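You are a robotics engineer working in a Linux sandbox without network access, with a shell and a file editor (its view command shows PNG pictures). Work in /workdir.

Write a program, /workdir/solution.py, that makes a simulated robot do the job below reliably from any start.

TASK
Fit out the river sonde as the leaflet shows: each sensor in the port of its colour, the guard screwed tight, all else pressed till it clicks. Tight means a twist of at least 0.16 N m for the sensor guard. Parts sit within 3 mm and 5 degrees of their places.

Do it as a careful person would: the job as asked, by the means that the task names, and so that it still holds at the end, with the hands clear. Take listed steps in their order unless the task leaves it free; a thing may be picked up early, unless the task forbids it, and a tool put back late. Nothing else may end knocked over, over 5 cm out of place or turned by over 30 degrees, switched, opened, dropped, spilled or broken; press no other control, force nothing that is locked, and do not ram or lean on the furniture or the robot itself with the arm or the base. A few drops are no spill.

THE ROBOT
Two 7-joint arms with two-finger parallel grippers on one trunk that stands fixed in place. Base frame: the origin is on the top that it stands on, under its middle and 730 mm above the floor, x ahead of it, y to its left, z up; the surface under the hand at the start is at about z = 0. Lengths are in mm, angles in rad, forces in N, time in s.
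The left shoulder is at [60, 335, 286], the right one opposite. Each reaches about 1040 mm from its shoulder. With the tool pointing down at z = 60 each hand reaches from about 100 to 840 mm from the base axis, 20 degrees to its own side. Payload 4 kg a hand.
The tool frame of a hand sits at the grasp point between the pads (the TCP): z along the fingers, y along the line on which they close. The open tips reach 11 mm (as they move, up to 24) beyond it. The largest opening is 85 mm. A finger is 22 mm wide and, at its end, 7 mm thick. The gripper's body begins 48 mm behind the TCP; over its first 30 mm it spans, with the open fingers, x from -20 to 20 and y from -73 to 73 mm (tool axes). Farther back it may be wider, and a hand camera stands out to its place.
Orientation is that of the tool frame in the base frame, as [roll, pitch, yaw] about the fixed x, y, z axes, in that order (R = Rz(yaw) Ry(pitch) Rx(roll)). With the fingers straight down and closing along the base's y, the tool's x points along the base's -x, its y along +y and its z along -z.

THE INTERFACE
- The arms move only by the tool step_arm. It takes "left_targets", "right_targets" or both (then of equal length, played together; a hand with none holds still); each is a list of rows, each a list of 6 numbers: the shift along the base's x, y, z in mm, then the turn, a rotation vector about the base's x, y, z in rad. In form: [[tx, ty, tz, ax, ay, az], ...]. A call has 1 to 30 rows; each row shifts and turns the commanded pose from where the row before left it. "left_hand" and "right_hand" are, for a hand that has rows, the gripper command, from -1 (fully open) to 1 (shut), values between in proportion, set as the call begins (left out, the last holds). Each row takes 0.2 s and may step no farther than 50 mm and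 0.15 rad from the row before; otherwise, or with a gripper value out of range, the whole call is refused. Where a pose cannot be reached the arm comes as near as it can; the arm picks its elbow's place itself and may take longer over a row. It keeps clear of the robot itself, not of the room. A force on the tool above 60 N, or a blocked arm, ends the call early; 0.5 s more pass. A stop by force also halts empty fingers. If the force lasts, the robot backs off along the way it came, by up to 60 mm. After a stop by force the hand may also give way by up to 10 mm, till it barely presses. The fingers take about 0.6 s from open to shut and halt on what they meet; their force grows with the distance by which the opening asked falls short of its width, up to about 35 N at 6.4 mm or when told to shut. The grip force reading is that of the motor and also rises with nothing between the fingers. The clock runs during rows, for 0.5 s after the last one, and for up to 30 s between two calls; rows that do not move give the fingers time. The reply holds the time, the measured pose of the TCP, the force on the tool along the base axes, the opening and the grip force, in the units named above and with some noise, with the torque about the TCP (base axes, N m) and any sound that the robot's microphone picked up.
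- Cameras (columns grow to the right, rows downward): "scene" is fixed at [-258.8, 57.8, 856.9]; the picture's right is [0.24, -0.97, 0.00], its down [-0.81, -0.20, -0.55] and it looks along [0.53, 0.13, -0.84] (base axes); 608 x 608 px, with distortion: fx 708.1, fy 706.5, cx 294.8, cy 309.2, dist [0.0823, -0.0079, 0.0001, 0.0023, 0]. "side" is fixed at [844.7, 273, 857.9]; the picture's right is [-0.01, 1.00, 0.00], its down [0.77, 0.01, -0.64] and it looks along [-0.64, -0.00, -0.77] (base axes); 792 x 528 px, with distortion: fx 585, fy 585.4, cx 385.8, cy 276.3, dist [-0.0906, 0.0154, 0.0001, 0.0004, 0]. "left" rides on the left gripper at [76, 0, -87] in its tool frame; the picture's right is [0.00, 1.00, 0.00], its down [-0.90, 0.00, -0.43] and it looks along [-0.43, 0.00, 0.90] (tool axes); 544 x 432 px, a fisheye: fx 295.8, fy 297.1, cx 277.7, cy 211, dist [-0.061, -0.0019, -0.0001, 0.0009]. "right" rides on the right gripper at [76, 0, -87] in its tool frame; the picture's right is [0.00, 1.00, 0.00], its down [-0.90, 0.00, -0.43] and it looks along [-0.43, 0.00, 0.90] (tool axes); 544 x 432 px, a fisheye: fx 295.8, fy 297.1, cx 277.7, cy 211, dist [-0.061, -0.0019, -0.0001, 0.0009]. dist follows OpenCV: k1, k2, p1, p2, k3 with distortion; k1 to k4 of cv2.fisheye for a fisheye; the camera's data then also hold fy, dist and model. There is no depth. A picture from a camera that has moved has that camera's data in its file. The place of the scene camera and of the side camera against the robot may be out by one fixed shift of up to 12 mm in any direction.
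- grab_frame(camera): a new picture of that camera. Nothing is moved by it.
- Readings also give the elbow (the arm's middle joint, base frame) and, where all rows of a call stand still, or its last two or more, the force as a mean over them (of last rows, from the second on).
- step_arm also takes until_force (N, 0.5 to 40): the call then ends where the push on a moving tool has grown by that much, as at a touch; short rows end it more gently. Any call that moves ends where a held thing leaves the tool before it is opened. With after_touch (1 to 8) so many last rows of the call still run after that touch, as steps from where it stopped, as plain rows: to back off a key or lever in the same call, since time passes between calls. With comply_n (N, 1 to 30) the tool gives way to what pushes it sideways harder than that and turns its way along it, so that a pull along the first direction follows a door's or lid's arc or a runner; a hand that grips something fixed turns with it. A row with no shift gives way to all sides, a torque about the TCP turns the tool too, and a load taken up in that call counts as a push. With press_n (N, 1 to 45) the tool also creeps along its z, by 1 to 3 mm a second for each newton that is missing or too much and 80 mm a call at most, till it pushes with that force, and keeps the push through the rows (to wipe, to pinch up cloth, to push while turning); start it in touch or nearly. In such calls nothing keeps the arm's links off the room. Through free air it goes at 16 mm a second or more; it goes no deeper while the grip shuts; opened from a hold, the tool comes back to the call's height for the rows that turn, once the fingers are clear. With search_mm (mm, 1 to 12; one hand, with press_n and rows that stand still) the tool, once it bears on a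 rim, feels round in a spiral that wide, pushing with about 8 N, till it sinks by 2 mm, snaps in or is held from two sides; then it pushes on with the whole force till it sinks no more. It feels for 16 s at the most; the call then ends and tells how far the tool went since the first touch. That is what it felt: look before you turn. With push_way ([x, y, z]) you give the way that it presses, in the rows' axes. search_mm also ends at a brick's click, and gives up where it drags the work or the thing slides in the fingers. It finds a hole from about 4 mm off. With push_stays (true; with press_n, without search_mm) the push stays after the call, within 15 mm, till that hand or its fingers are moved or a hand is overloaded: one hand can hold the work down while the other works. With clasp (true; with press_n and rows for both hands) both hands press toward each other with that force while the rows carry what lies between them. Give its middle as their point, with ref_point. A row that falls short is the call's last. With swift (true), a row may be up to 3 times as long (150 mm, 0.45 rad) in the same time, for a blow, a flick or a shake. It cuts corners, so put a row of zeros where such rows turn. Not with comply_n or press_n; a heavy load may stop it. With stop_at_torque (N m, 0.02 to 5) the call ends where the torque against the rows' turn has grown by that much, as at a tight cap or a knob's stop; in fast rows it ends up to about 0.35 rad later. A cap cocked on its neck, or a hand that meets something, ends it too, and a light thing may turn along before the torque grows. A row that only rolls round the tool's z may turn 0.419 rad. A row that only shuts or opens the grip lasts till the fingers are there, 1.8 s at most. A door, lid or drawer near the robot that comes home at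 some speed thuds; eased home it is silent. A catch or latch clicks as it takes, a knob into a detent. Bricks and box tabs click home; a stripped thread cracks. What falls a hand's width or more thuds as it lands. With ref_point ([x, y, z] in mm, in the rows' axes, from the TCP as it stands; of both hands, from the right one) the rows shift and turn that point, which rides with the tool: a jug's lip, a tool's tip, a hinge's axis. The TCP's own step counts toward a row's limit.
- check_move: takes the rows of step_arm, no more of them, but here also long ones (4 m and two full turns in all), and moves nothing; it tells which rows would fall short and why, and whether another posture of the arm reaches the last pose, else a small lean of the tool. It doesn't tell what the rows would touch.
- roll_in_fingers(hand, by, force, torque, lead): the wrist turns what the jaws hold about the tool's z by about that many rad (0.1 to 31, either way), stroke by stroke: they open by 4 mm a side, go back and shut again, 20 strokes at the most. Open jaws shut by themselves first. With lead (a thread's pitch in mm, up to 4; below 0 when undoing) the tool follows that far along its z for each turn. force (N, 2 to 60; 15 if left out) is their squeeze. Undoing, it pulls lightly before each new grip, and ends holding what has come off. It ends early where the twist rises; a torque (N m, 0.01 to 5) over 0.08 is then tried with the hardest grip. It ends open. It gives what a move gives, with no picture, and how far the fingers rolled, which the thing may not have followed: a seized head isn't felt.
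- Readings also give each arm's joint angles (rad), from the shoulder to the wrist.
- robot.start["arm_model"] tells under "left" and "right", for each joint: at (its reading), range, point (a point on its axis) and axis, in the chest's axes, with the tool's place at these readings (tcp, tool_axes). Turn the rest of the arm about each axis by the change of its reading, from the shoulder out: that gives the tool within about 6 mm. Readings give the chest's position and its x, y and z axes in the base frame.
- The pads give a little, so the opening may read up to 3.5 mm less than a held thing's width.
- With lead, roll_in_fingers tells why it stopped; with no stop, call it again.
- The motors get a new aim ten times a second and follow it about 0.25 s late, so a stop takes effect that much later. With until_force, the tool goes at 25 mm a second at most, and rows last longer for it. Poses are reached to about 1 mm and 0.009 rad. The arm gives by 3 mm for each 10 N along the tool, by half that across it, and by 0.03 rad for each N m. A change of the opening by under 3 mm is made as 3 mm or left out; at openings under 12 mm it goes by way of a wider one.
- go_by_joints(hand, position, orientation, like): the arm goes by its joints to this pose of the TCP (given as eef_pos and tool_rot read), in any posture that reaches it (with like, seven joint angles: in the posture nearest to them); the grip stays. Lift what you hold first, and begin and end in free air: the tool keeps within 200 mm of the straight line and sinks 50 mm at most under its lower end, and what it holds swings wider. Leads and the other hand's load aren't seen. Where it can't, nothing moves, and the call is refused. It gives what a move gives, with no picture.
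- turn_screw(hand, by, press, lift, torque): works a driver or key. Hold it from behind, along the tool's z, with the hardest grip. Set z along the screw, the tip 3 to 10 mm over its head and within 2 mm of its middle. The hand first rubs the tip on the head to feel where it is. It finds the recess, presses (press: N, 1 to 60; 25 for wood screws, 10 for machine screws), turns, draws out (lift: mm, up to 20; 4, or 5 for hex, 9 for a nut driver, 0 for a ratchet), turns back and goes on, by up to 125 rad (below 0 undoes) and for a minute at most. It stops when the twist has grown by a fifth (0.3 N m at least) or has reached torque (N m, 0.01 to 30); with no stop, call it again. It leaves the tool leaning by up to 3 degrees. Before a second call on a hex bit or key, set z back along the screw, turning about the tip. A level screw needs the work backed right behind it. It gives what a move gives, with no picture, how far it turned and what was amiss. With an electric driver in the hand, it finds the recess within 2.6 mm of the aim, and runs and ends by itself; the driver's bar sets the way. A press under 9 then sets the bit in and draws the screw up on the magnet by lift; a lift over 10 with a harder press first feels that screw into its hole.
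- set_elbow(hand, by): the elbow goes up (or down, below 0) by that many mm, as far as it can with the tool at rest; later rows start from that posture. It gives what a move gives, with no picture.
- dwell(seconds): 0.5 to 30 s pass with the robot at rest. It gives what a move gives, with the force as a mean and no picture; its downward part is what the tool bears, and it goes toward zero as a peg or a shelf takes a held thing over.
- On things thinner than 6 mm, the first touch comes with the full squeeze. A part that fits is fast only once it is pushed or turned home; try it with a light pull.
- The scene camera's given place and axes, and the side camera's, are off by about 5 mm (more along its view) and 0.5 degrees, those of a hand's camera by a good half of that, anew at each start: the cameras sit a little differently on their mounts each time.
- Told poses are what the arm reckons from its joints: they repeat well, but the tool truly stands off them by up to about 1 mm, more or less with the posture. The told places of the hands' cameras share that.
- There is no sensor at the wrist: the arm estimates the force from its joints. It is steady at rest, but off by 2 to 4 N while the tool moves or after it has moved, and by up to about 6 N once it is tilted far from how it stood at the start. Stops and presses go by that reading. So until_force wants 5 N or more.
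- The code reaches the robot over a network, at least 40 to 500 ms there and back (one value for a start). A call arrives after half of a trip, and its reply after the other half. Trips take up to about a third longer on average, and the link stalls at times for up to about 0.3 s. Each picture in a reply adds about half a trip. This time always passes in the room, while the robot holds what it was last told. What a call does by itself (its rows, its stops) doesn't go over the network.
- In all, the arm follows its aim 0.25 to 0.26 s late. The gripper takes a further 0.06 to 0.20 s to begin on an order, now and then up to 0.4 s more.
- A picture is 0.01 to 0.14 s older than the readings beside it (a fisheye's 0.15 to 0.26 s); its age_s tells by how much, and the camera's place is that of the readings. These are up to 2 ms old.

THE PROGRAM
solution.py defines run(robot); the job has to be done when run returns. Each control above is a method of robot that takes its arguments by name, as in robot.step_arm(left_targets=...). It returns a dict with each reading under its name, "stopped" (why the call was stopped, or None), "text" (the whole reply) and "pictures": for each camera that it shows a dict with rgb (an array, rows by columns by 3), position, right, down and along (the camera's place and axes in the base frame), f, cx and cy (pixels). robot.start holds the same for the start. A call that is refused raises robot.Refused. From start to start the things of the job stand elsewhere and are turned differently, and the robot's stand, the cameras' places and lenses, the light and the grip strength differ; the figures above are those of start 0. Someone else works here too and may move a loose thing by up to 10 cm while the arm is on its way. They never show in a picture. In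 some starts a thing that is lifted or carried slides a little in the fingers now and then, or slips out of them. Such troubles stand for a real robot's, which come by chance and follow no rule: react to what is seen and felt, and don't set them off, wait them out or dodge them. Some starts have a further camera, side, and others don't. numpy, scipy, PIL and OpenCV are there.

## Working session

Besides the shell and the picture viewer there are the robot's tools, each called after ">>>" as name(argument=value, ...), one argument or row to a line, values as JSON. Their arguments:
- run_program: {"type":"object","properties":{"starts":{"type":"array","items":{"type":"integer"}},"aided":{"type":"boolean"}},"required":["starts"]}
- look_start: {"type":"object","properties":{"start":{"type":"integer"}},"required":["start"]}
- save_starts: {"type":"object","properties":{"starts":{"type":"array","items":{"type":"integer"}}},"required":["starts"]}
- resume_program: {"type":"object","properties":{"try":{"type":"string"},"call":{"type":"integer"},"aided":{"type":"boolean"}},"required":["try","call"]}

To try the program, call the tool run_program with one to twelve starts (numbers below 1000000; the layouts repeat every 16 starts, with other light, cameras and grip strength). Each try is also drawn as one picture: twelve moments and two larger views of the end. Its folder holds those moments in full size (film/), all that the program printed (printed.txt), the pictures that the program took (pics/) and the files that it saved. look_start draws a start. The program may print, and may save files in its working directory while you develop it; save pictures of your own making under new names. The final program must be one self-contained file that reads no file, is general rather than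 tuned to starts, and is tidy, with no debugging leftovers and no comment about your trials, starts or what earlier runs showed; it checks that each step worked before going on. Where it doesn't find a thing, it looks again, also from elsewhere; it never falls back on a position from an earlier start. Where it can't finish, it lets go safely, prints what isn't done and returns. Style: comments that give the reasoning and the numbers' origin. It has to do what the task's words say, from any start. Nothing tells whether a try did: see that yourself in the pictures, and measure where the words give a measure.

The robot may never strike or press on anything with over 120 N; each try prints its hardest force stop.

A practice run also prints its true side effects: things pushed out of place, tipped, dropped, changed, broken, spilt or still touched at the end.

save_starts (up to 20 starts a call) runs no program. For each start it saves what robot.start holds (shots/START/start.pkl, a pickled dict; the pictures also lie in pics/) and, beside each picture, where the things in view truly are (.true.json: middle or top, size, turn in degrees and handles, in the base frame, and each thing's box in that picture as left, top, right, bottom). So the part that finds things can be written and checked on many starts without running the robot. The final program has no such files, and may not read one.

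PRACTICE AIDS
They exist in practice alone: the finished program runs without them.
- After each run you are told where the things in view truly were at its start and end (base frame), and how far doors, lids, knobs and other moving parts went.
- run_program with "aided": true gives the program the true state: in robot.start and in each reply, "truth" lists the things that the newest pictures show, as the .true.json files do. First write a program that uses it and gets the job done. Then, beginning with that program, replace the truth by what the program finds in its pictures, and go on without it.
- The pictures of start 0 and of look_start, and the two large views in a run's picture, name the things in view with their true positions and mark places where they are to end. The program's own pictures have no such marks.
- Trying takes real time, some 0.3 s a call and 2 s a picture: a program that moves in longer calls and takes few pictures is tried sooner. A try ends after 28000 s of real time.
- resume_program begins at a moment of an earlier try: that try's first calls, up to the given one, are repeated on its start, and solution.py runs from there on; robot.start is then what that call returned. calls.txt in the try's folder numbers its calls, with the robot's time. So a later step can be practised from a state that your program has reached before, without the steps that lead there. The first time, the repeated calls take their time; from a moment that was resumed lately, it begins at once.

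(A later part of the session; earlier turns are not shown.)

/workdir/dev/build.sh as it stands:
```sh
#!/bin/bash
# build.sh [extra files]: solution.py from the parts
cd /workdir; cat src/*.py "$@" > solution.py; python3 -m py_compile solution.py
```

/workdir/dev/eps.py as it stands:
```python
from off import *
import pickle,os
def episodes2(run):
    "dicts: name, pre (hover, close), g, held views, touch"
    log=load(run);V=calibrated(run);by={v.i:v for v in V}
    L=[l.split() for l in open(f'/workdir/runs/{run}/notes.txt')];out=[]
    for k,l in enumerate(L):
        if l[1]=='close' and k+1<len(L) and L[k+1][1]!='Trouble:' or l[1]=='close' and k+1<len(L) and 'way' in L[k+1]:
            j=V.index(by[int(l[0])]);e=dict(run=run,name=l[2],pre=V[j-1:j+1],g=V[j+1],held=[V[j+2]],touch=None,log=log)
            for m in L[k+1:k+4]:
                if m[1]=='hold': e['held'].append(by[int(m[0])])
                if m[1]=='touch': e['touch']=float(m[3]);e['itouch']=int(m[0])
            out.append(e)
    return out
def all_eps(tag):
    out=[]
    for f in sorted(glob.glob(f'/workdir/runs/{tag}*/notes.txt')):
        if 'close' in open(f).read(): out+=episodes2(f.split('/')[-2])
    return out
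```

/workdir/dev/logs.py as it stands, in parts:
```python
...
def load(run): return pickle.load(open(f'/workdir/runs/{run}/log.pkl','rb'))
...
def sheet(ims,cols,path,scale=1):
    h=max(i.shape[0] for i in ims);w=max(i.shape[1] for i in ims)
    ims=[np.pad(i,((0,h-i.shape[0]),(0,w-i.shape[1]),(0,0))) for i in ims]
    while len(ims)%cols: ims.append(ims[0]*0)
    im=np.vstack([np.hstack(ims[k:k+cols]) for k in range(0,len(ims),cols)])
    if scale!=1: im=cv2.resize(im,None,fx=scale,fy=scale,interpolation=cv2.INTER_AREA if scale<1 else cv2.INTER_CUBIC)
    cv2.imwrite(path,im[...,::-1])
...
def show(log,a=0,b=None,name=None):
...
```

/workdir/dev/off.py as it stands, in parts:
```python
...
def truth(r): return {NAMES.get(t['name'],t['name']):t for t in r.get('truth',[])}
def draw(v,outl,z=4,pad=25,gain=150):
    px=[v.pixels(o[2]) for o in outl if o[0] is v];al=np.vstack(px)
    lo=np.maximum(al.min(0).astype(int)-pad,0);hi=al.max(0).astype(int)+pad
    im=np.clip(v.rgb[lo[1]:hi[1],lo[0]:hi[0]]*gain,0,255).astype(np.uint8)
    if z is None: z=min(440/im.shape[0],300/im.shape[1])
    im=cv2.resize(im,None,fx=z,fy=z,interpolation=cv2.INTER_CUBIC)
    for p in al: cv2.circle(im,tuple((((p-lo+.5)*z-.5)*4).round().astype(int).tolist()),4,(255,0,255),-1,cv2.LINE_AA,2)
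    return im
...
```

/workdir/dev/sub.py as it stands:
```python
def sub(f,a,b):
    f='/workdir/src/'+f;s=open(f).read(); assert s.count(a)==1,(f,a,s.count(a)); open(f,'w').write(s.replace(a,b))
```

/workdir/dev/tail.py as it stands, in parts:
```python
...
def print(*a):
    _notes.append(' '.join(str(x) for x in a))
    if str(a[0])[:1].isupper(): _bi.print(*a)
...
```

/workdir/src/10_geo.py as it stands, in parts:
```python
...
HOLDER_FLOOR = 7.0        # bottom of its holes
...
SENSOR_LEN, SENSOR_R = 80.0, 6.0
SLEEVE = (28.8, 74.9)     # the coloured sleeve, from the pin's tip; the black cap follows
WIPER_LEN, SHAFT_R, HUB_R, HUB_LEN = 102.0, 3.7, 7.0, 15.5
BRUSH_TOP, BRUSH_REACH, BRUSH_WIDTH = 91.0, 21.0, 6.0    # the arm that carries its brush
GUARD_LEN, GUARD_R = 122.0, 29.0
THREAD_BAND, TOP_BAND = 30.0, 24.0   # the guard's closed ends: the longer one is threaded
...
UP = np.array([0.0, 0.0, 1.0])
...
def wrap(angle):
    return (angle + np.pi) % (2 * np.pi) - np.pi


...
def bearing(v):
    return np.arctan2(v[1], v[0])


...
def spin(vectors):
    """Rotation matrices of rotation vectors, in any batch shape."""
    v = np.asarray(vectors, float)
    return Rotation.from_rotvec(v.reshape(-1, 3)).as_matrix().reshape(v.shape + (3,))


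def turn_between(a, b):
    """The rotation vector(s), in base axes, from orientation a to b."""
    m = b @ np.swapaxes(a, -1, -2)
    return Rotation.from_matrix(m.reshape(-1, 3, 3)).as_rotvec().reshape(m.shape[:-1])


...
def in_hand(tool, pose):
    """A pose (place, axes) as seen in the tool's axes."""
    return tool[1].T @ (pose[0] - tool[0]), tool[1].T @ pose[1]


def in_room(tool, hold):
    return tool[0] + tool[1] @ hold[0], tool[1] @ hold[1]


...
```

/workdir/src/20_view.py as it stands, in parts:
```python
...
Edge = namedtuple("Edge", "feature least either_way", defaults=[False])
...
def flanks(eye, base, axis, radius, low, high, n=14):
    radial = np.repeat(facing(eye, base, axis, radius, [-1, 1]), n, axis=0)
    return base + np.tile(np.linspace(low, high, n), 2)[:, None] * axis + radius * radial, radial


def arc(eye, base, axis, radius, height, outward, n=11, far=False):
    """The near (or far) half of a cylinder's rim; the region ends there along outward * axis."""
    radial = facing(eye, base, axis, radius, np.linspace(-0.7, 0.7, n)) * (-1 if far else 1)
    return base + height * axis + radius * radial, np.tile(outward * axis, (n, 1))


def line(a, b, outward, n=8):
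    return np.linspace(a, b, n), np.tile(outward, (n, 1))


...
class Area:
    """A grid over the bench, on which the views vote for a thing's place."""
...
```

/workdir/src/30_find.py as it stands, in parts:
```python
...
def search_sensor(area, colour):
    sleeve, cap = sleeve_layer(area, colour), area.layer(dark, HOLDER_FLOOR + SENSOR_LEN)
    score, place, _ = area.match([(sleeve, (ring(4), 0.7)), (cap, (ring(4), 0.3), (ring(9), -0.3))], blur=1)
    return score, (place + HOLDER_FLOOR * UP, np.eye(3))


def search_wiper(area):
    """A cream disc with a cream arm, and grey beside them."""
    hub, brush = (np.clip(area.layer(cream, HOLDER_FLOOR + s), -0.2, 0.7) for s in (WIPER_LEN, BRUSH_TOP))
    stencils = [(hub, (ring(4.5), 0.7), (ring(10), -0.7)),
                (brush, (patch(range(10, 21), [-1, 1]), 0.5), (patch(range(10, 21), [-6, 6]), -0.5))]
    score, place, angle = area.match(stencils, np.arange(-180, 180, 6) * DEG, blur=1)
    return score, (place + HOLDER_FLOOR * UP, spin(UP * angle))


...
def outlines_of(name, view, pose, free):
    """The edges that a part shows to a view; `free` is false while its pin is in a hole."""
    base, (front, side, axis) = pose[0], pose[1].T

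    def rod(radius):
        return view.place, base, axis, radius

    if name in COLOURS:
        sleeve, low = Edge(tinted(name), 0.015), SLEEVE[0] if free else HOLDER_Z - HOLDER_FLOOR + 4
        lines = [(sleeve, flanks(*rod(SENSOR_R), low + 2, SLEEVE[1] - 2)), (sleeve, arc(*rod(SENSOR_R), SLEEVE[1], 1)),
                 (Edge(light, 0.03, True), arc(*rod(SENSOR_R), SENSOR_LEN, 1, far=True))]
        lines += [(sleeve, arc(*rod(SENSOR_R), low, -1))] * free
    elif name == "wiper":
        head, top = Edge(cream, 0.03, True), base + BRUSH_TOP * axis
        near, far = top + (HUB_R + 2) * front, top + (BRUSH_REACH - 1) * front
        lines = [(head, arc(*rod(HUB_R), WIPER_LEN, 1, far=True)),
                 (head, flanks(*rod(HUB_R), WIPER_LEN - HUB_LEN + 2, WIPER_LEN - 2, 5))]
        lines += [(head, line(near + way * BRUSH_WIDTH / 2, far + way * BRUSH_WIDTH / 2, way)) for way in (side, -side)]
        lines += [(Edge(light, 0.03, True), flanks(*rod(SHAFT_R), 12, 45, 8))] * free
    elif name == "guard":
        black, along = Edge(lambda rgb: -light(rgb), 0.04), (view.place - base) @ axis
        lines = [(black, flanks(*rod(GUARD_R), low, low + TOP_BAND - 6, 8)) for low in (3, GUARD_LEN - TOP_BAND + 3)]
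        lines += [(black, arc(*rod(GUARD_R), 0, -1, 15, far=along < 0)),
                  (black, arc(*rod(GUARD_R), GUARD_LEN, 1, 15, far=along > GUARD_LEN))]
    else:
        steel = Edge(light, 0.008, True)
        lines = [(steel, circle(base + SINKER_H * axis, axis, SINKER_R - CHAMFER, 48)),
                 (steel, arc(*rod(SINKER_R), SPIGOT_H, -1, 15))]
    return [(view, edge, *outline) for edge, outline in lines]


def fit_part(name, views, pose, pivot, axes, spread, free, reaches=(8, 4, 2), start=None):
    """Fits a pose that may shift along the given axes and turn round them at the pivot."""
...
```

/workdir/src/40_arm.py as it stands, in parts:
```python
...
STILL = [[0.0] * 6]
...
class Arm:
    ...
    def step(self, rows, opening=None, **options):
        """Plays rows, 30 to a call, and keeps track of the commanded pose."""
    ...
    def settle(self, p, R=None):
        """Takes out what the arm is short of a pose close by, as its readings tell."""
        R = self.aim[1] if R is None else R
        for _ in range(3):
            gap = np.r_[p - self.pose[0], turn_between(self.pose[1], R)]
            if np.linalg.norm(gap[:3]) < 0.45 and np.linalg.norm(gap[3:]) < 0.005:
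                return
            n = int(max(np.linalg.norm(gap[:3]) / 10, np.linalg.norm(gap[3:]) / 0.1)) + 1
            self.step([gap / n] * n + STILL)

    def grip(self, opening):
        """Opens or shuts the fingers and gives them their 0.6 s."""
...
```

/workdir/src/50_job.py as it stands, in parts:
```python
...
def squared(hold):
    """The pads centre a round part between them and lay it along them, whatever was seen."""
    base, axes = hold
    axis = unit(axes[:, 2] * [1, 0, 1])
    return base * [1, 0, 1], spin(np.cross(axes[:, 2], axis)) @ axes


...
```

```bash
cd /workdir/dev; python3 -c "
from logs import *
L=load('014_start26');show(L,278,316,'guard');show(L,200,238,'wiper')" | cut -c1-250; cat kin1000.txt | cut -c1-200 | grep -v -E "ok [rl]+ t=[0-9]+ jumps=[0-9]+ cpu=[0-9]+ $"
```

```text
278 look right
279 r (2, [0.6, 2.0, 0.0])  -> (445.3, [190.9, 35.0, 89.3], 'F', [-1.3, -1.5, 1.4], 'w', 85.2)   [([191.0, 36.0, 29.0], -31.0, 90)]
280 r (12, [-0.2, 0.2, -56.4]) {'until_force': 8.0} -> (448.3, [190.4, 35.3, 32.4], 'F', [-1.9, -2.2, 0.4], 'w', 85.2)   [([191.0, 36.0, 29.0], -31.0, 90)]
281 r (2, [0.3, -0.1, 0.5])  -> (449.4, [190.8, 35.5, 33.8], 'F', [-1.3, -2.2, 0.7], 'w', 85.2)   [([191.0, 36.0, 29.0], -31.0, 90)]
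282 r (2, [-0.1, -0.3, -0.9])  -> (450.4, [191.1, 34.9, 32.5], 'F', [-1.9, -2.9, 1.8], 'w', 85.2)   [([191.0, 36.0, 29.0], -31.0, 90)]
283 r (2, [-0.4, 0.3, 0.4])  -> (451.4, [190.4, 35.7, 32.5], 'F', [-2.8, -3.1, 2.2], 'w', 85.2)   [([191.0, 36.0, 29.0], -31.0, 90)]
284 r (3, [0.0, 0.0, 0.0]) {'right_hand': 1.0} -> (453.0, [190.5, 35.2, 33.0], 'F', [-1.5, -2.2, 2.2], 'w', 55.3)   [([191.0, 35.0, 29.0], 131.0, 90)]
285 r (1, [0.0, 0.0, 0.0])  -> (453.8, [190.5, 35.3, 33.0], 'F', [-1.5, -2.2, 2.1], 'w', 55.3)   [([191.0, 36.0, 29.0], 137.0, 90)]
286 look right
287 r (8, [0.0, 0.0, 150.0])  -> (456.3, [190.5, 35.3, 183.9], 'F', [-0.9, -2.7, 0.0], 'w', 55.3)   [([191.0, 35.0, 180.0], 143.0, 90)]
288 r (1, [0.0, 0.0, 0.0])  -> (457.1, [190.3, 35.4, 183.4], 'F', [-1.1, -2.5, 0.5], 'w', 55.3)   [([191.0, 35.0, 180.0], 140.0, 90)]
289 look right
291 r (30, [79.8, 90.5, 80.6])  -> (464.8, [268.9, 126.5, 264.7], 'F', [-2.8, -1.9, -1.3], 'w', 55.3)   [([268.0, 130.0, 265.0], -75.0, 1)]
292 r (1, [0.0, 0.0, 0.0])  -> (465.6, [268.9, 126.5, 264.5], 'F', [-2.8, -1.9, -1.3], 'w', 55.3)   [([269.0, 130.0, 264.0], -75.0, 1)]
293 r (1, [0.0, 0.0, 0.0])  -> (466.4, [268.9, 126.5, 264.5], 'F', [-2.7, -1.9, -1.3], 'w', 55.3)   [([268.0, 130.0, 264.0], -75.0, 1)]
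294 look right
295 r (2, [1.4, -0.7, 0.0])  -> (467.8, [270.7, 126.3, 264.4], 'F', [-2.5, -1.7, -1.1], 'w', 55.3)   [([270.0, 130.0, 264.0], -75.0, 0)]
296 r (2, [-0.4, -0.5, 0.1])  -> (468.8, [270.4, 125.6, 264.3], 'F', [-1.5, -1.1, -0.9], 'w', 55.3)   [([270.0, 129.0, 264.0], -75.0, 1)]
297 r (2, [-0.1, 0.2, 0.2])  -> (469.9, [270.4, 125.6, 264.2], 'F', [-1.1, -1.2, -0.7], 'w', 55.3)   [([270.0, 129.0, 264.0], -75.0, 0)]
298 r (21, [0.0, 0.0, -101.7]) {'until_force': 8} -> (474.7, [270.1, 125.9, 163.7], 'F', [-1.3, -3.3, 0.7], 'w', 55.3)   [([270.0, 130.0, 164.0], -75.0, 0)]
299 r (1, [0.0, 0.0, 0.0])  -> (475.6, [270.1, 125.8, 164.0], 'F', [-1.3, -3.3, 0.7], 'w', 55.3)   [([270.0, 130.0, 164.0], -75.0, 0)]
300 look right
301 r (2, [0.2, 0.0, -1.5])  -> (477.0, [270.7, 125.7, 162.2], 'F', [-2.0, -3.3, 1.3], 'w', 55.3)   [([270.0, 130.0, 162.0], -75.0, 1)]
302 r (2, [-0.4, 0.1, 0.3])  -> (478.8, [270.6, 125.7, 162.2], 'F', [-2.1, -2.5, 0.8], 'w', 55.3)   [([270.0, 130.0, 162.0], -75.0, 0)]
303 r (2, [-0.3, 0.1, 0.3])  -> (479.8, [270.7, 125.7, 162.8], 'F', [-2.2, -2.7, -0.4], 'w', 55.3)   [([270.0, 130.0, 163.0], -75.0, 1)]
304 r (17, [0.0, 0.0, -24.2]) {'until_force': 6} -> (483.8, [270.7, 126.1, 139.0], 'F', [-3.6, -2.9, -1.1], 'w', 55.3)   [([270.0, 130.0, 139.0], -75.0, 1)]
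305 r (3, [0.0, 0.0, 0.0]) {'right_hand': -1.0} -> (485.5, [270.7, 126.1, 139.0], 'F', [-3.6, -2.9, -0.5], 'w', 84.8)   [([270.0, 130.0, 135.0], -75.0, 0)]
306 r (2, [17.2, -65.4, 18.0])  -> (486.5, [287.3, 60.2, 156.7], 'F', [-0.6, -1.7, 0.3], 'w', 85.2)   [([270.0, 130.0, 135.0], -75.0, 0)]
308 r (30, [-68.7, 23.7, 93.7]) {'right_hand': -1.0} -> (493.3, [219.3, 84.5, 250.6], 'F', [-1.9, -0.9, -0.5], 'w', 85.2)   [([270.0, 130.0, 135.0], -75.0, 0)]
309 r (8, [50.4, 45.8, 15.0]) {'right_hand': -1.0} -> (495.5, [270.4, 129.8, 265.8], 'F', [-1.9, -1.9, -0.8], 'w', 85.2)   [([270.0, 130.0, 135.0], -75.0, 0)]
310 r (1, [0.0, 0.0, 0.0])  -> (496.4, [270.2, 129.6, 265.4], 'F', [-1.9, -2.0, -0.8], 'w', 85.2)   [([270.0, 130.0, 135.0], -75.0, 0)]
311 look right
312 r (14, [0.0, 0.0, -70.0]) {'until_force': 8.0} -> (500.1, [269.7, 129.4, 195.4], 'F', [-1.0, -1.7, 1.0], 'w', 85.2)   [([270.0, 130.0, 135.0], -75.0, 0)]
313 r (2, [-0.3, -0.2, -0.4])  -> (501.1, [269.7, 129.1, 195.2], 'F', [-0.3, -1.4, -0.4], 'w', 85.2)   [([270.0, 130.0, 135.0], -75.0, 0)]
314 r (2, [-0.3, 0.1, -0.2])  -> (502.2, [269.8, 129.5, 194.4], 'F', [-0.3, -1.2, -0.9], 'w', 85.2)   [([270.0, 130.0, 135.0], -75.0, 0)]
315 r (2, [-0.4, -0.3, 0.6])  -> (503.2, [268.9, 128.7, 195.3], 'F', [0.3, -0.1, 0.0], 'w', 85.2)   [([270.0, 130.0, 135.0], -75.0, 0)]
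200 r (1, [0.0, 0.0, 0.0])  -> (312.0, [260.1, 278.3, 193.9], 'F', [-1.8, 0.3, 0.3], 'w', 85.2)   [([268.0, 277.0, 58.0], -123.0, 1)]
201 look right
202 r (2, [3.9, 0.3, -42.0]) {'right_hand': 0.15} -> (313.9, [264.3, 278.5, 151.7], 'F', [-2.8, -0.7, -0.3], 'w', 35.5)   [([268.0, 277.0, 58.0], -123.0, 1)]
203 r (1, [0.0, 0.0, 0.0])  -> (314.8, [264.2, 278.6, 151.8], 'F', [-2.7, -0.7, -0.3], 'w', 35.5)   [([268.0, 277.0, 58.0], -123.0, 1)]
204 look right
205 r (2, [-1.3, 1.5, 0.0])  -> (316.1, [263.0, 280.2, 151.7], 'F', [-2.5, -0.6, 0.6], 'w', 35.5)   [([268.0, 277.0, 58.0], -123.0, 1)]
206 r (2, [-0.1, -0.1, 0.1])  -> (317.1, [262.1, 280.1, 151.9], 'F', [-1.7, -0.6, 0.9], 'w', 35.5)   [([268.0, 277.0, 58.0], -123.0, 1)]
207 r (2, [0.8, -0.0, -0.1])  -> (318.1, [263.1, 280.7, 151.4], 'F', [-1.1, -0.3, 0.7], 'w', 35.5)   [([268.0, 277.0, 58.0], -123.0, 1)]
208 r (8, [-0.2, -0.6, -36.4]) {'until_force': 8.0} -> (320.5, [263.6, 279.6, 115.8], 'F', [-2.6, -2.3, 1.4], 'w', 35.5)   [([268.0, 277.0, 58.0], -123.0, 1)]
209 r (2, [-0.7, 0.5, -0.8])  -> (321.5, [262.2, 280.0, 115.1], 'F', [-1.2, -2.6, 0.6], 'w', 35.5)   [([268.0, 277.0, 58.0], -123.0, 1)]
210 r (2, [0.7, 0.1, -0.1])  -> (322.5, [263.6, 279.9, 114.9], 'F', [-1.2, -1.6, 0.1], 'w', 35.5)   [([268.0, 277.0, 58.0], -123.0, 1)]
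211 r (2, [-0.7, 0.2, 0.1])  -> (323.5, [262.9, 280.4, 115.1], 'F', [-1.4, -1.8, -0.8], 'w', 35.5)   [([268.0, 277.0, 58.0], -123.0, 1)]
212 r (3, [0.0, 0.0, 0.0]) {'right_hand': 1.0} -> (325.1, [262.8, 280.4, 115.1], 'F', [-1.4, -1.9, -0.7], 'w', 13.9)   [([268.0, 277.0, 58.0], -123.0, 1)]
213 r (1, [0.0, 0.0, 0.0])  -> (325.9, [262.8, 280.4, 115.1], 'F', [-1.5, -1.9, -0.6], 'w', 13.9)   [([268.0, 277.0, 58.0], -123.0, 1)]
214 look right
215 r (6, [0.0, 0.0, 120.0])  -> (327.9, [261.8, 279.9, 235.0], 'F', [-4.2, -2.4, 0.0], 'w', 13.9)   [([267.0, 277.0, 178.0], -122.0, 1)]
216 r (1, [0.0, 0.0, 0.0])  -> (328.8, [262.0, 279.9, 234.5], 'F', [-4.3, -2.5, 0.1], 'w', 13.9)   [([268.0, 277.0, 177.0], -123.0, 1)]
217 look right
219 r (10, [7.8, -152.3, 42.3])  -> (331.7, [270.2, 127.5, 277.3], 'F', [-2.8, -0.5, 2.2], 'w', 13.9)   [([276.0, 128.0, 220.0], -90.0, 2)]
220 r (1, [0.0, 0.0, 0.0])  -> (332.5, [270.5, 127.7, 277.4], 'F', [-2.8, -0.4, 2.1], 'w', 13.9)   [([277.0, 128.0, 220.0], -90.0, 2)]
221 look right
222 r (2, [-1.3, 1.5, 0.7])  -> (333.9, [269.1, 129.4, 278.3], 'F', [-1.8, -1.3, 2.1], 'w', 13.9)   [([276.0, 130.0, 221.0], -90.0, 1)]
223 r (2, [0.1, -0.2, -0.2])  -> (335.0, [269.5, 129.3, 277.3], 'F', [-1.2, 0.1, 1.5], 'w', 13.9)   [([276.0, 129.0, 220.0], -90.0, 1)]
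224 r (2, [-0.3, -0.1, 0.8])  -> (336.0, [269.3, 129.4, 278.3], 'F', [-0.9, -0.2, 1.3], 'w', 13.9)   [([276.0, 129.0, 221.0], -90.0, 1)]
225 r (16, [0.0, 0.0, -77.2]) {'until_force': 8} -> (339.8, [268.6, 129.1, 201.6], 'F', [-1.0, -1.4, 0.0], 'w', 13.9)   [([275.0, 129.0, 144.0], -90.0, 1)]
226 r (1, [0.0, 0.0, 0.0])  -> (340.6, [268.7, 129.1, 201.8], 'F', [-1.0, -1.4, 0.2], 'w', 13.9)   [([276.0, 129.0, 145.0], -90.0, 1)]
227 look right
228 r (2, [0.5, 0.1, -0.7])  -> (342.0, [269.3, 129.1, 201.5], 'F', [-1.0, -1.8, 1.2], 'w', 13.9)   [([276.0, 130.0, 144.0], -90.0, 1)]
229 r (2, [-0.1, 0.1, -0.4])  -> (343.0, [269.1, 129.6, 200.3], 'F', [-0.9, -1.1, 0.9], 'w', 13.9)   [([276.0, 129.0, 143.0], -90.0, 2)]
230 r (2, [0.1, -0.4, 0.8])  -> (344.0, [269.4, 129.4, 201.4], 'F', [-1.0, -1.6, -0.4], 'w', 13.9)   [([276.0, 130.0, 145.0], -91.0, 1)]
231 r (17, [0.0, 0.0, -25.3]) {'until_force': 6} -> (346.7, [269.5, 128.7, 191.0], 'F', [-2.2, -2.5, 0.9], 'w', 13.9)  stopped in row 11 (right hand): the force on the tool changed by as mu [([276.0, 129.0, 134.0], -91.0, 1)]
232 r (5, [0.0, 0.0, 0.0]) {'press_n': 12, 'search_mm': 4, 'push_way': [0, 0, -1]} -> (355.5, [272.3, 129.7, 180.1], 'F', [-4.4, -2.5, 2.4], 'w', 13.9) snap stopped in row 5 (right hand): it sank and bears again, or is held fro [([279.0, 130.0, 124.0
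233 r (5, [0.0, 0.0, -7.0]) {'until_force': 6} -> (356.9, [272.3, 129.7, 180.0], 'F', [-3.7, -2.4, 2.0], 'w', 13.9)  stopped in row 4 (right hand): the force on the tool changed by as muc [([278.0, 130.0, 124.0], -87.0, 2)]
234 r (3, [0.0, 0.0, 0.0]) {'right_hand': 0.29} -> (358.3, [273.3, 130.3, 179.9], 'F', [-2.6, -2.6, 1.0], 'w', 30.4)   [([277.0, 130.0, 124.0], -87.0, 0)]
235 r (2, [-0.4, -0.4, 70.0])  -> (359.5, [272.8, 129.9, 250.2], 'F', [-0.3, -2.0, 1.3], 'w', 30.4)   [([277.0, 130.0, 124.0], -87.0, 0)]
237 r (9, [-93.3, -73.3, -137.1]) {'right_hand': -1.0} -> (362.4, [179.6, 56.0, 112.4], 'F', [-2.1, -2.6, 2.0], 'w', 85.2)   [([277.0, 130.0, 124.0], -87.0, 0)]
```

```bash
cd /workdir/dev; cat > t15.py <<'EOF'
from off import *
rec=[]
for f in sorted(glob.glob('/workdir/runs/014*/log.pkl')):
    L=pickle.load(open(f,'rb'));aim={s:np.array(L[0][2][s+'_eef_pos']) for s in('left','right')};pe={s:None for s in aim}
    for n,k,r in L[1:]:
        if 'refused' in r or n in('check_move','grab_frame'): continue
        s=k.get('hand') or ('left' if 'left_targets' in k else 'right');p=np.array(r[s+'_eef_pos'])
        if n=='go_by_joints': aim[s]=np.array(k['position']);pe[s]=None;continue
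        if n!='step_arm' or r['stopped'] or 'press_n' in k: aim[s]=p;pe[s]=None;continue
        d=np.sum(k[s+'_targets'],0)[:3];aim[s]=aim[s]+d;e=p-aim[s]
        if np.linalg.norm(e)>2.5: aim[s]=p;pe[s]=None;continue
        if pe[s] is not None: rec.append((np.linalg.norm(d),'until_force' in k,*pe[s],*e,*d))
        pe[s]=e
A=np.array(rec)
for lo,hi,u in((0,1e-6,0),(1e-6,.6,0),(.6,1,0),(1,3,0),(3,60,0),(3,60,1),(60,2000,0),(60,2000,1)):
    m=(A[:,0]>=lo)&(A[:,0]<hi)&(A[:,1]==u);a,b,d=A[m,2:5],A[m,5:8],A[m,8:11]
    print(lo,hi,u,m.sum(),'prev sd',a.std(0),'now mean',b.mean(0),'sd',b.std(0),'corr',np.array([np.corrcoef(a[:,i],b[:,i])[0,1] for i in range(3)]),'diff sd',(b-a).std(0),'vs d',np.array([np.corrcoef(d[:,i]+1e-9*np.random.randn(len(d)),b[:,i]-a[:,i])[0,1] for i in range(3)]))
EOF
python3 t15.py
```

```text
0 1e-06 0 447 prev sd [0.66 0.65 0.51] now mean [ 0.01 -0.14  0.03] sd [0.64 0.64 0.48] corr [0.98 0.97 0.84] diff sd [0.15 0.17 0.28] vs d [-0.07 -0.03  0.07]
1e-06 0.6 0 166 prev sd [0.65 0.6  0.5 ] now mean [ 0.04 -0.11 -0.09] sd [0.69 0.64 0.54] corr [0.82 0.8  0.77] diff sd [0.41 0.39 0.35] vs d [0.24 0.27 0.27]
0.6 1 0 233 prev sd [0.68 0.66 0.54] now mean [ 0.03 -0.14  0.05] sd [0.71 0.66 0.54] corr [0.84 0.79 0.65] diff sd [0.39 0.42 0.45] vs d [0.36 0.41 0.53]
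1 3 0 97 prev sd [0.81 0.74 0.57] now mean [-0.12 -0.28 -0.01] sd [0.71 0.68 0.53] corr [0.88 0.84 0.69] diff sd [0.38 0.41 0.43] vs d [0.55 0.35 0.58]
3 60 0 96 prev sd [0.63 0.59 0.46] now mean [-0.09 -0.2  -0.06] sd [0.67 0.61 0.43] corr [0.79 0.75 0.57] diff sd [0.42 0.43 0.41] vs d [-0.11 -0.03  0.2 ]
3 60 1 48 prev sd [0.65 0.63 0.47] now mean [ 0.14 -0.17 -0.2 ] sd [0.65 0.68 0.51] corr [0.81 0.67 0.57] diff sd [0.4  0.53 0.46] vs d [0.34 0.53 0.14]
60 2000 0 271 prev sd [0.56 0.58 0.44] now mean [-0.08 -0.17  0.  ] sd [0.62 0.63 0.53] corr [0.73 0.69 0.43] diff sd [0.44 0.48 0.52] vs d [0.08 0.17 0.18]
60 2000 1 55 prev sd [0.67 0.55 0.45] now mean [ 0.   -0.24 -0.06] sd [0.69 0.63 0.58] corr [0.84 0.76 0.53] diff sd [0.39 0.41 0.52] vs d [-0.05 -0.03 -0.31]
```

```bash
cd /workdir/dev; cat kin1000.txt | cut -c1-200 | grep -v -E "ok [rl]+ t=[0-9]+ jumps=[0-9]+ cpu=[0-9]+ $"; wc -l kin1000.txt; python3 - <<'EOF'
from sub import sub
sub('40_arm.py','''        """Takes out what the arm is short of a pose close by, as its readings tell."""
        R = self.aim[1] if R is None else R
        for _ in range(3):
            gap = np.r_[p - self.pose[0], turn_between(self.pose[1], R)]
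            if np.linalg.norm(gap[:3]) < 0.45 and np.linalg.norm(gap[3:]) < 0.005:
                return
            n = int(max(np.linalg.norm(gap[:3]) / 10, np.linalg.norm(gap[3:]) / 0.1)) + 1
            self.step([gap / n] * n + STILL)
''','''        """Takes out what the arm is short of a pose close by, as its readings tell.
        About 0.3 mm of that is new with every move, so later gaps count for less."""
        R = self.aim[1] if R is None else R
        for share in (1.0, 0.6, 0.4):
            gap = np.r_[p - self.pose[0], turn_between(self.pose[1], R)]
            if np.linalg.norm(gap[:2]) < 0.45 and abs(gap[2]) < 0.8 and np.linalg.norm(gap[3:]) < 0.005:
                return
            n = int(max(np.linalg.norm(gap[:3]) / 10, np.linalg.norm(gap[3:]) / 0.1)) + 1
            self.step([share * gap / n] * n + STILL)
''')
sub('10_geo.py','''BRUSH_TOP, BRUSH_REACH, BRUSH_WIDTH = 91.0, 21.0, 6.0    # the arm that carries its brush
''','''BRUSH_LOW, BRUSH_TOP, BRUSH_REACH, BRUSH_WIDTH = 87.0, 91.0, 21.0, 6.0    # the arm that carries its brush
WIPER_SAG = 0.023         # rad: the brush's weight tips the wiper that way as far as its hole allows
''')
sub('30_find.py','''    return score, (place + HOLDER_FLOOR * UP, spin(UP * angle))
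''','''    axes = spin(UP * angle) @ spin([0, WIPER_SAG, 0])
    return score, (place + (HOLDER_FLOOR + WIPER_LEN) * UP - WIPER_LEN * axes[:, 2], axes)
''')
sub('30_find.py','''        lines = [(sleeve, flanks(*rod(SENSOR_R), low + 2, SLEEVE[1] - 2)), (sleeve, arc(*rod(SENSOR_R), SLEEVE[1], 1)),
                 (Edge(light, 0.03, True), arc(*rod(SENSOR_R), SENSOR_LEN, 1, far=True))]
''','''        lines = [(sleeve, flanks(*rod(SENSOR_R), low + 2, SLEEVE[1] - 2)), (sleeve, arc(*rod(SENSOR_R), SLEEVE[1], 1))]
''')
sub('30_find.py','''        lines = [(head, arc(*rod(HUB_R), WIPER_LEN, 1, far=True)),
''','''        end = base + BRUSH_LOW * axis + BRUSH_REACH * front
        lines = [(Edge(light, 0.03, True), arc(*rod(HUB_R - 0.5), WIPER_LEN, 1, far=True)),
                 (Edge(light, 0.05), line(end - 2 * side, end + 2 * side, front)),
''')
sub('30_find.py','''        lines += [(Edge(light, 0.03, True), flanks(*rod(SHAFT_R), 12, 45, 8))] * free
''','')
sub('30_find.py','''        lines = [(black, flanks(*rod(GUARD_R), low, low + TOP_BAND - 6, 8)) for low in (3, GUARD_LEN - TOP_BAND + 3)]
        lines += [(black, arc(*rod(GUARD_R), 0, -1, 15, far=along < 0)),
                  (black, arc(*rod(GUARD_R), GUARD_LEN, 1, 15, far=along > GUARD_LEN))]
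''','''        foot = [flanks(*rod(GUARD_R), 3, TOP_BAND - 3, 8), arc(*rod(GUARD_R), 0, -1, 15, far=along < 0)]
        top = [flanks(*rod(GUARD_R), GUARD_LEN - TOP_BAND + 3, GUARD_LEN - 3, 8),
               arc(*rod(GUARD_R), GUARD_LEN, 1, 15, far=along > GUARD_LEN)]
        # In the hand, the end away from the camera is behind the gripper.
        lines = [(black, outline) for outline in (foot + top if not free else foot if along < GUARD_LEN / 2 else top)]
''')
EOF
./build.sh
cat > t16.py <<'EOF'
from eps import *
I=np.eye(3);E=1e-3;D=S.DEG
ims=[]
for e in all_eps('014'):
    name=e['name']
    if name!=sys.argv[1] and not (sys.argv[1]=='sensor' and name in S.COLOURS): continue
    if e['touch'] is None: continue
    t=e['pre'][1].truth[name];v=e['pre'][1]
    a=S.Area([e['pre'][0]],t['centre'][:2],18,32,cell=1)
    sc,pose=S.search_wiper(a) if name=='wiper' else S.search_sensor(a,name)
    piv=pose[0]+95*pose[1][:,2];w=.15 if name=='wiper' else E
    s0,pose,x0=S.fit_part(name,[e['pre'][0]],pose,piv,I,[4,4,E,E,E,w],False,(4,3,2))
    s1,pose,x1=S.fit_part(name,[v],pose,piv,I,[2,2,E,E,E,w],False,(4,3,2))
    hold=S.squared(S.in_hand(e['g'].tool,pose));row=[]
    yaw=lambda R,v:S.wrap(S.bearing(R[:,0])-(v.truth[name]['yaw']+90)*D)/D if name=='wiper' and name in v.truth else 0
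    for u in [e['g']]+e['held'][:2]:
        p=S.in_room(u.tool,hold);ax=np.c_[np.cross(u.tool[1][:,1],p[1][:,2]),u.tool[1][:,1],p[1][:,2]]
        s,q,x=S.fit_part(name,[u],p,u.tool[0]+13*u.tool[1][:,2],ax,[.3,.4,3,E,1*D,.3 if name=='wiper' else E],u is not e['g'],(12,6,3,2))
        row.append('[%.2f x%4.1f y%4.1f z%4.1f t%4.1f s%5.1f e%4.1f]'%(s,*x[:3],*(x[4:]/D),yaw(q[1],u)))
    ims.append(draw(u,S.outlines_of(name,u,q,True),None))
    print(e['run'][-2:],name[:3],'%.2f %.2f %.2f'%(sc,s0,s1),x1[:2],'e%.1f'%yaw(pose[1],v),*row,e['touch'])
sheet(ims[:8],4,'o.png')
EOF
python3 t16.py sensor | cut -c1-220| head -50; python3 t16.py wiper
```

```text
1010 ok rrrrrlll t=343 jumps=3 cpu=8 ['Trouble: the right arm finds no way there']
1019 FAIL the guard could not be fitted rrrrr t=232 jumps=2 cpu=9 ['Trouble: neither arm can take the guard', 'Trouble: neither arm can take the guard', 'Trouble: neither arm can take the guard']
1032 FAIL the guard could not be fitted rrrrr t=214 jumps=2 cpu=8 ['Trouble: neither arm can take the guard', 'Trouble: neither arm can take the guard', 'Trouble: neither arm can take the guard']
34 kin1000.txt
16 yel 0.87 0.95 1.00 [-0.26  0.06] e0.0 [0.74 x-0.0 y-0.1 z-0.1 t 0.0 s -0.0 e 0.0] [0.86 x 0.0 y-0.1 z-0.2 t 0.0 s -0.0 e 0.0] [0.82 x-0.0 y-0.1 z-0.1 t 0.1 s -0.0 e 0.0] 1.3
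16 red 0.65 0.82 0.87 [0.23 0.01] e0.0 [0.79 x 0.0 y-0.2 z 0.5 t 0.0 s  0.0 e 0.0] [0.82 x 0.0 y-0.2 z 0.5 t-0.0 s  0.0 e 0.0] [0.88 x 0.1 y-0.1 z 0.3 t-0.1 s  0.0 e 0.0] 10.0
16 blu 0.82 0.90 0.87 [ 0.15 -0.21] e0.0 [0.69 x-0.0 y-0.0 z 0.1 t-0.1 s -0.0 e 0.0] [0.74 x-0.0 y-0.0 z 0.1 t 0.0 s -0.0 e 0.0] [0.78 x-0.0 y-0.1 z-1.4 t 0.3 s -0.0 e 0.0] 13.5
17 yel 0.87 0.97 0.95 [-0.34  0.27] e0.0 [0.74 x 0.0 y-0.1 z-0.1 t-0.1 s  0.0 e 0.0] [0.84 x 0.0 y-0.2 z-0.1 t-0.0 s  0.0 e 0.0] [0.80 x 0.0 y-0.1 z-0.1 t-0.1 s  0.0 e 0.0] 1.5
17 red 0.82 0.92 0.95 [-0.25 -0.02] e0.0 [0.77 x-0.0 y-0.2 z 0.1 t-0.0 s  0.0 e 0.0] [0.80 x 0.0 y-0.1 z-0.0 t-0.1 s  0.0 e 0.0] [0.78 x 0.0 y-0.2 z 0.0 t-0.1 s  0.0 e 0.0] 2.4
17 blu 0.83 0.90 0.92 [-0.18 -0.2 ] e0.0 [0.85 x 0.0 y-0.2 z-0.1 t-0.1 s  0.0 e 0.0] [0.80 x 0.0 y-0.3 z-0.1 t 0.1 s  0.0 e 0.0] [0.84 x 0.1 y-0.2 z-0.3 t 0.1 s  0.0 e 0.0] 1.4
17 gre 0.71 0.85 0.87 [ 0.41 -0.03] e0.0 [0.69 x 0.1 y 0.1 z 0.8 t-0.1 s -0.0 e 0.0] [0.78 x 0.1 y 0.1 z 0.7 t 0.0 s -0.0 e 0.0] [0.78 x 0.1 y 0.1 z 0.7 t 0.1 s -0.0 e 0.0] 1.9
18 yel 0.89 0.95 0.95 [-0.27 -0.18] e0.0 [0.59 x-0.0 y-0.2 z-0.1 t 0.0 s -0.0 e 0.0] [0.80 x 0.0 y-0.4 z-0.1 t-0.1 s -0.0 e 0.0] [0.80 x 0.0 y-0.4 z-0.1 t-0.2 s -0.0 e 0.0] 1.3
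18 red 0.82 0.92 0.90 [-0.26  0.13] e0.0 [0.64 x-0.0 y-0.4 z-0.9 t-0.1 s -0.0 e 0.0] [0.76 x-0.0 y-0.3 z-1.0 t 0.2 s -0.0 e 0.0] [0.74 x-0.0 y-0.4 z-0.9 t 0.2 s -0.0 e 0.0] 1.7
18 blu 0.83 0.82 0.90 [ 0.19 -0.27] e0.0 [0.64 x 0.0 y-0.3 z-0.3 t-0.1 s -0.0 e 0.0] [0.70 x 0.0 y-0.2 z-0.4 t 0.0 s -0.0 e 0.0] [0.78 x 0.0 y-0.3 z-0.3 t 0.1 s -0.0 e 0.0] 1.4
19 yel 0.90 1.00 0.97 [ 0.03 -0.03] e0.0 [0.51 x 0.0 y 0.0 z-0.2 t-0.0 s  0.0 e 0.0] [0.78 x-0.0 y-0.1 z-0.3 t 0.4 s -0.0 e 0.0] [0.82 x-0.0 y 0.0 z-0.3 t 0.2 s  0.0 e 0.0] 10.1
19 red 0.84 0.92 0.92 [0.28 0.17] e0.0 [0.59 x-0.0 y-0.0 z 0.3 t 0.0 s -0.0 e 0.0] [0.74 x-0.0 y-0.1 z-0.0 t-0.2 s -0.0 e 0.0] [0.80 x 0.0 y-0.1 z-0.2 t-0.3 s -0.0 e 0.0] 1.4
19 blu 0.83 0.85 0.92 [0.01 0.23] e0.0 [0.64 x-0.0 y 0.0 z-0.3 t 0.0 s  0.0 e 0.0] [0.80 x-0.0 y-0.0 z-0.1 t-0.0 s -0.0 e 0.0] [0.88 x 0.0 y-0.2 z-0.2 t 0.1 s -0.0 e 0.0] 1.2
19 gre 0.68 0.74 0.74 [ 0.37 -0.19] e0.0 [0.59 x 0.0 y-0.3 z-0.6 t-0.1 s  0.0 e 0.0] [0.64 x 0.0 y-0.2 z-0.6 t 0.1 s  0.0 e 0.0] [0.68 x 0.0 y-0.2 z-0.6 t 0.3 s  0.0 e 0.0] 10.1
20 yel 0.85 0.92 0.97 [-0.04  0.27] e0.0 [0.77 x-0.0 y 0.0 z 0.1 t 0.0 s  0.0 e 0.0] [0.82 x 0.0 y 0.0 z 0.2 t-0.0 s  0.0 e 0.0] [0.80 x-0.0 y 0.1 z 0.0 t-0.1 s  0.0 e 0.0] 1.5
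20 red 0.78 0.92 0.92 [-0.16  0.19] e0.0 [0.72 x-0.0 y 0.0 z-0.0 t-0.0 s -0.0 e 0.0] [0.82 x 0.0 y 0.1 z-0.1 t-0.1 s -0.0 e 0.0] [0.78 x 0.0 y 0.1 z-0.0 t-0.1 s -0.0 e 0.0] 1.5
20 blu 0.81 0.90 0.95 [ 0.13 -0.1 ] e0.0 [0.49 x-0.0 y-0.0 z-0.2 t-0.0 s -0.0 e 0.0] [0.68 x-0.0 y-0.1 z 0.0 t 0.1 s -0.0 e 0.0] [0.72 x 0.0 y-0.1 z-0.2 t 0.0 s -0.0 e 0.0] 1.1
20 gre 0.65 0.85 0.90 [0.18 0.05] e0.0 [0.69 x 0.0 y-0.0 z-0.5 t-0.2 s -0.0 e 0.0] [0.84 x 0.0 y 0.2 z-0.8 t 0.1 s -0.0 e 0.0] [0.82 x 0.0 y 0.0 z-0.9 t 0.1 s -0.0 e 0.0] 1.6
21 yel 0.78 0.87 0.90 [-0.13 -0.52] e0.0 [0.46 x 0.0 y 0.5 z-0.9 t-0.1 s  0.0 e 0.0] [0.58 x 0.0 y 0.6 z-0.9 t-0.2 s  0.0 e 0.0] [0.58 x 0.0 y 0.6 z-0.8 t-0.1 s  0.0 e 0.0] 1.2
21 red 0.86 0.97 0.97 [-0.18 -0.55] e0.0 [0.54 x 0.0 y 0.6 z-0.4 t-0.1 s  0.0 e 0.0] [0.58 x 0.0 y 0.5 z-0.3 t-0.4 s  0.0 e 0.0] [0.64 x 0.0 y 0.5 z-0.4 t-0.6 s  0.0 e 0.0] 9.7
21 blu 0.81 0.82 0.82 [ 0.17 -0.2 ] e0.0 [0.59 x 0.0 y 0.7 z-1.0 t-0.1 s  0.0 e 0.0] [0.50 x 0.0 y 0.5 z-0.8 t-0.1 s  0.0 e 0.0] [0.62 x 0.0 y 0.4 z-0.9 t-0.1 s  0.0 e 0.0] 1.0
23 yel 0.88 0.97 0.97 [ 0.1  -0.12] e0.0 [0.59 x 0.0 y-0.2 z-0.1 t-0.1 s  0.0 e 0.0] [0.76 x 0.0 y-0.2 z 0.0 t-0.3 s  0.0 e 0.0] [0.80 x 0.0 y-0.3 z 0.0 t-0.3 s  0.0 e 0.0] 1.3
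23 red 0.79 0.92 0.95 [-0.16 -0.04] e0.0 [0.67 x 0.0 y-0.2 z-0.3 t-0.1 s  0.0 e 0.0] [0.78 x 0.0 y-0.2 z-1.3 t-0.1 s  0.0 e 0.0] [0.80 x 0.0 y-0.3 z-1.4 t-0.1 s  0.0 e 0.0] 2.3
23 blu 0.84 0.87 0.92 [ 0.39 -0.21] e0.0 [0.87 x 0.0 y-0.4 z-0.4 t-0.0 s  0.0 e 0.0] [0.84 x 0.0 y-0.4 z-0.2 t-0.2 s  0.0 e 0.0] [0.78 x 0.0 y-0.3 z-0.2 t-0.2 s  0.0 e 0.0] 1.0
23 gre 0.71 0.85 0.95 [-0.23  0.22] e0.0 [0.41 x 0.0 y 0.1 z-0.3 t-0.1 s  0.0 e 0.0] [0.54 x 0.0 y 0.0 z-0.3 t-0.1 s  0.0 e 0.0] [0.56 x 0.0 y-0.0 z-0.3 t-0.1 s -0.0 e 0.0] 1.2
25 yel 0.89 0.97 0.97 [ 0.13 -0.03] e0.0 [0.56 x-0.0 y 0.1 z-0.2 t 0.0 s  0.0 e 0.0] [0.68 x 0.0 y-0.1 z-0.2 t 0.0 s -0.0 e 0.0] [0.66 x 0.0 y 0.2 z-0.2 t-0.0 s  0.0 e 0.0] 1.5
25 red 0.84 0.90 0.90 [ 0.15 -0.04] e0.0 [0.64 x 0.0 y 0.1 z-0.5 t-0.1 s -0.0 e 0.0] [0.64 x 0.0 y 0.1 z-0.8 t 0.2 s -0.0 e 0.0] [0.74 x 0.0 y 0.1 z-0.8 t 0.1 s -0.0 e 0.0] 1.4
25 blu 0.84 0.87 0.85 [0.07 0.28] e0.0 [0.72 x 0.0 y 0.3 z-0.2 t-0.1 s -0.0 e 0.0] [0.70 x 0.0 y 0.1 z-0.3 t 0.1 s -0.0 e 0.0] [0.68 x 0.0 y 0.2 z-0.4 t 0.2 s -0.0 e 0.0] 1.3
26 yel 0.80 0.92 0.95 [ 0.06 -0.26] e0.0 [0.85 x-0.0 y-0.2 z-0.1 t 0.0 s  0.0 e 0.0] [0.86 x 0.0 y-0.2 z-0.1 t-0.1 s  0.0 e 0.0] [0.88 x 0.0 y-0.2 z-0.1 t-0.0 s  0.0 e 0.0] 1.1
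26 red 0.61 0.77 0.92 [ 0.12 -0.05] e0.0 [0.92 x-0.0 y-0.2 z-0.3 t-0.1 s  0.0 e 0.0] [0.88 x 0.0 y-0.3 z-0.3 t 0.0 s  0.0 e 0.0] [0.90 x 0.1 y-0.2 z-0.5 t-0.0 s  0.0 e 0.0] 9.9
26 blu 0.66 0.79 0.79 [0.1  0.25] e0.0 [0.87 x-0.0 y-0.1 z-0.3 t 0.2 s  0.0 e 0.0] [0.88 x 0.0 y-0.2 z-0.6 t-0.1 s  0.0 e 0.0] [0.92 x 0.0 y-0.2 z-0.4 t-0.0 s  0.0 e 0.0] 1.1
26 gre 0.73 0.82 0.92 [-0.22 -0.11] e0.0 [0.46 x 0.0 y-0.4 z-0.1 t-0.1 s -0.0 e 0.0] [0.48 x 0.0 y-0.4 z-0.1 t-0.1 s -0.0 e 0.0] [0.54 x 0.0 y-0.4 z-0.3 t-0.1 s -0.0 e 0.0] 9.9
27 yel 0.88 1.00 0.97 [-0.05  0.22] e0.0 [0.67 x 0.0 y-0.2 z 0.2 t-0.2 s  0.0 e 0.0] [0.78 x 0.0 y-0.3 z 0.1 t 0.1 s  0.0 e 0.0] [0.76 x 0.0 y-0.2 z 0.2 t 0.1 s  0.0 e 0.0] 1.6
27 red 0.85 0.90 0.92 [0.   0.24] e0.0 [0.77 x-0.0 y-0.3 z-0.2 t 0.0 s  0.0 e 0.0] [0.74 x 0.0 y-0.3 z-0.4 t 0.2 s  0.0 e 0.0] [0.80 x 0.0 y-0.3 z-0.3 t 0.2 s  0.0 e 0.0] 1.4
27 blu 0.85 0.85 0.90 [-0.13 -0.21] e0.0 [0.56 x-0.0 y-0.1 z-0.4 t-0.0 s -0.0 e 0.0] [0.74 x 0.0 y-0.2 z-0.6 t 0.3 s -0.0 e 0.0] [0.80 x 0.0 y-0.2 z-0.6 t 0.4 s -0.0 e 0.0] 2.1
17 wip 0.67 0.80 0.60 [0.33 0.25] e-0.2 [0.78 x-0.1 y 0.2 z-0.5 t 0.0 s  1.5 e 1.2] [0.38 x 0.0 y 0.2 z-0.4 t 0.0 s-17.2 e-24.5] [0.53 x-0.1 y 0.3 z-1.9 t-0.0 s -0.0 e-9.6] 11.9
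19 wip 0.61 0.98 0.76 [ 1.29 -0.1 ] e1.4 [0.76 x-0.1 y 0.2 z 0.2 t-0.1 s -1.3 e 0.1] [0.64 x-0.1 y 0.1 z 0.1 t-0.0 s -0.6 e 0.9] [0.67 x-0.1 y-0.0 z 0.2 t-0.0 s -0.7 e 1.2] 9.9
20 wip 0.69 0.89 0.60 [0.15 0.04] e-0.2 [0.80 x-0.2 y-0.3 z-0.8 t-0.0 s -2.2 e-2.4] [0.80 x-0.1 y 0.4 z-0.9 t 0.0 s  2.0 e 1.8] [0.67 x-0.0 y-0.2 z-1.2 t-0.0 s -1.9 e-2.3] 10.1
23 wip 0.63 0.84 0.80 [0.48 0.47] e-0.2 [0.69 x-0.0 y 0.4 z-0.0 t-0.0 s -0.4 e-0.6] [0.40 x 0.0 y 0.4 z 0.3 t-0.0 s-11.4 e-21.6] [0.42 x 0.0 y 0.2 z 0.4 t-0.0 s-12.8 e-23.4] 9.3
26 wip 0.74 0.84 0.93 [0.02 0.06] e0.4 [0.82 x-0.0 y 0.2 z-0.6 t-0.0 s  0.7 e 1.1] [0.64 x-0.1 y 0.3 z-0.4 t-0.0 s  3.1 e 3.5] [0.78 x-0.1 y 0.3 z-0.3 t-0.0 s  2.5 e 2.3] 9.9
27 wip 0.66 0.87 0.64 [ 0.99 -0.21] e2.7 [0.53 x-0.1 y 0.1 z 0.1 t-0.0 s -2.1 e 0.7] [0.78 x-0.1 y-0.4 z 0.2 t 0.0 s -2.8 e-0.1] [0.64 x-0.2 y 0.3 z 0.5 t-0.1 s -0.4 e 1.9] 10.1
```

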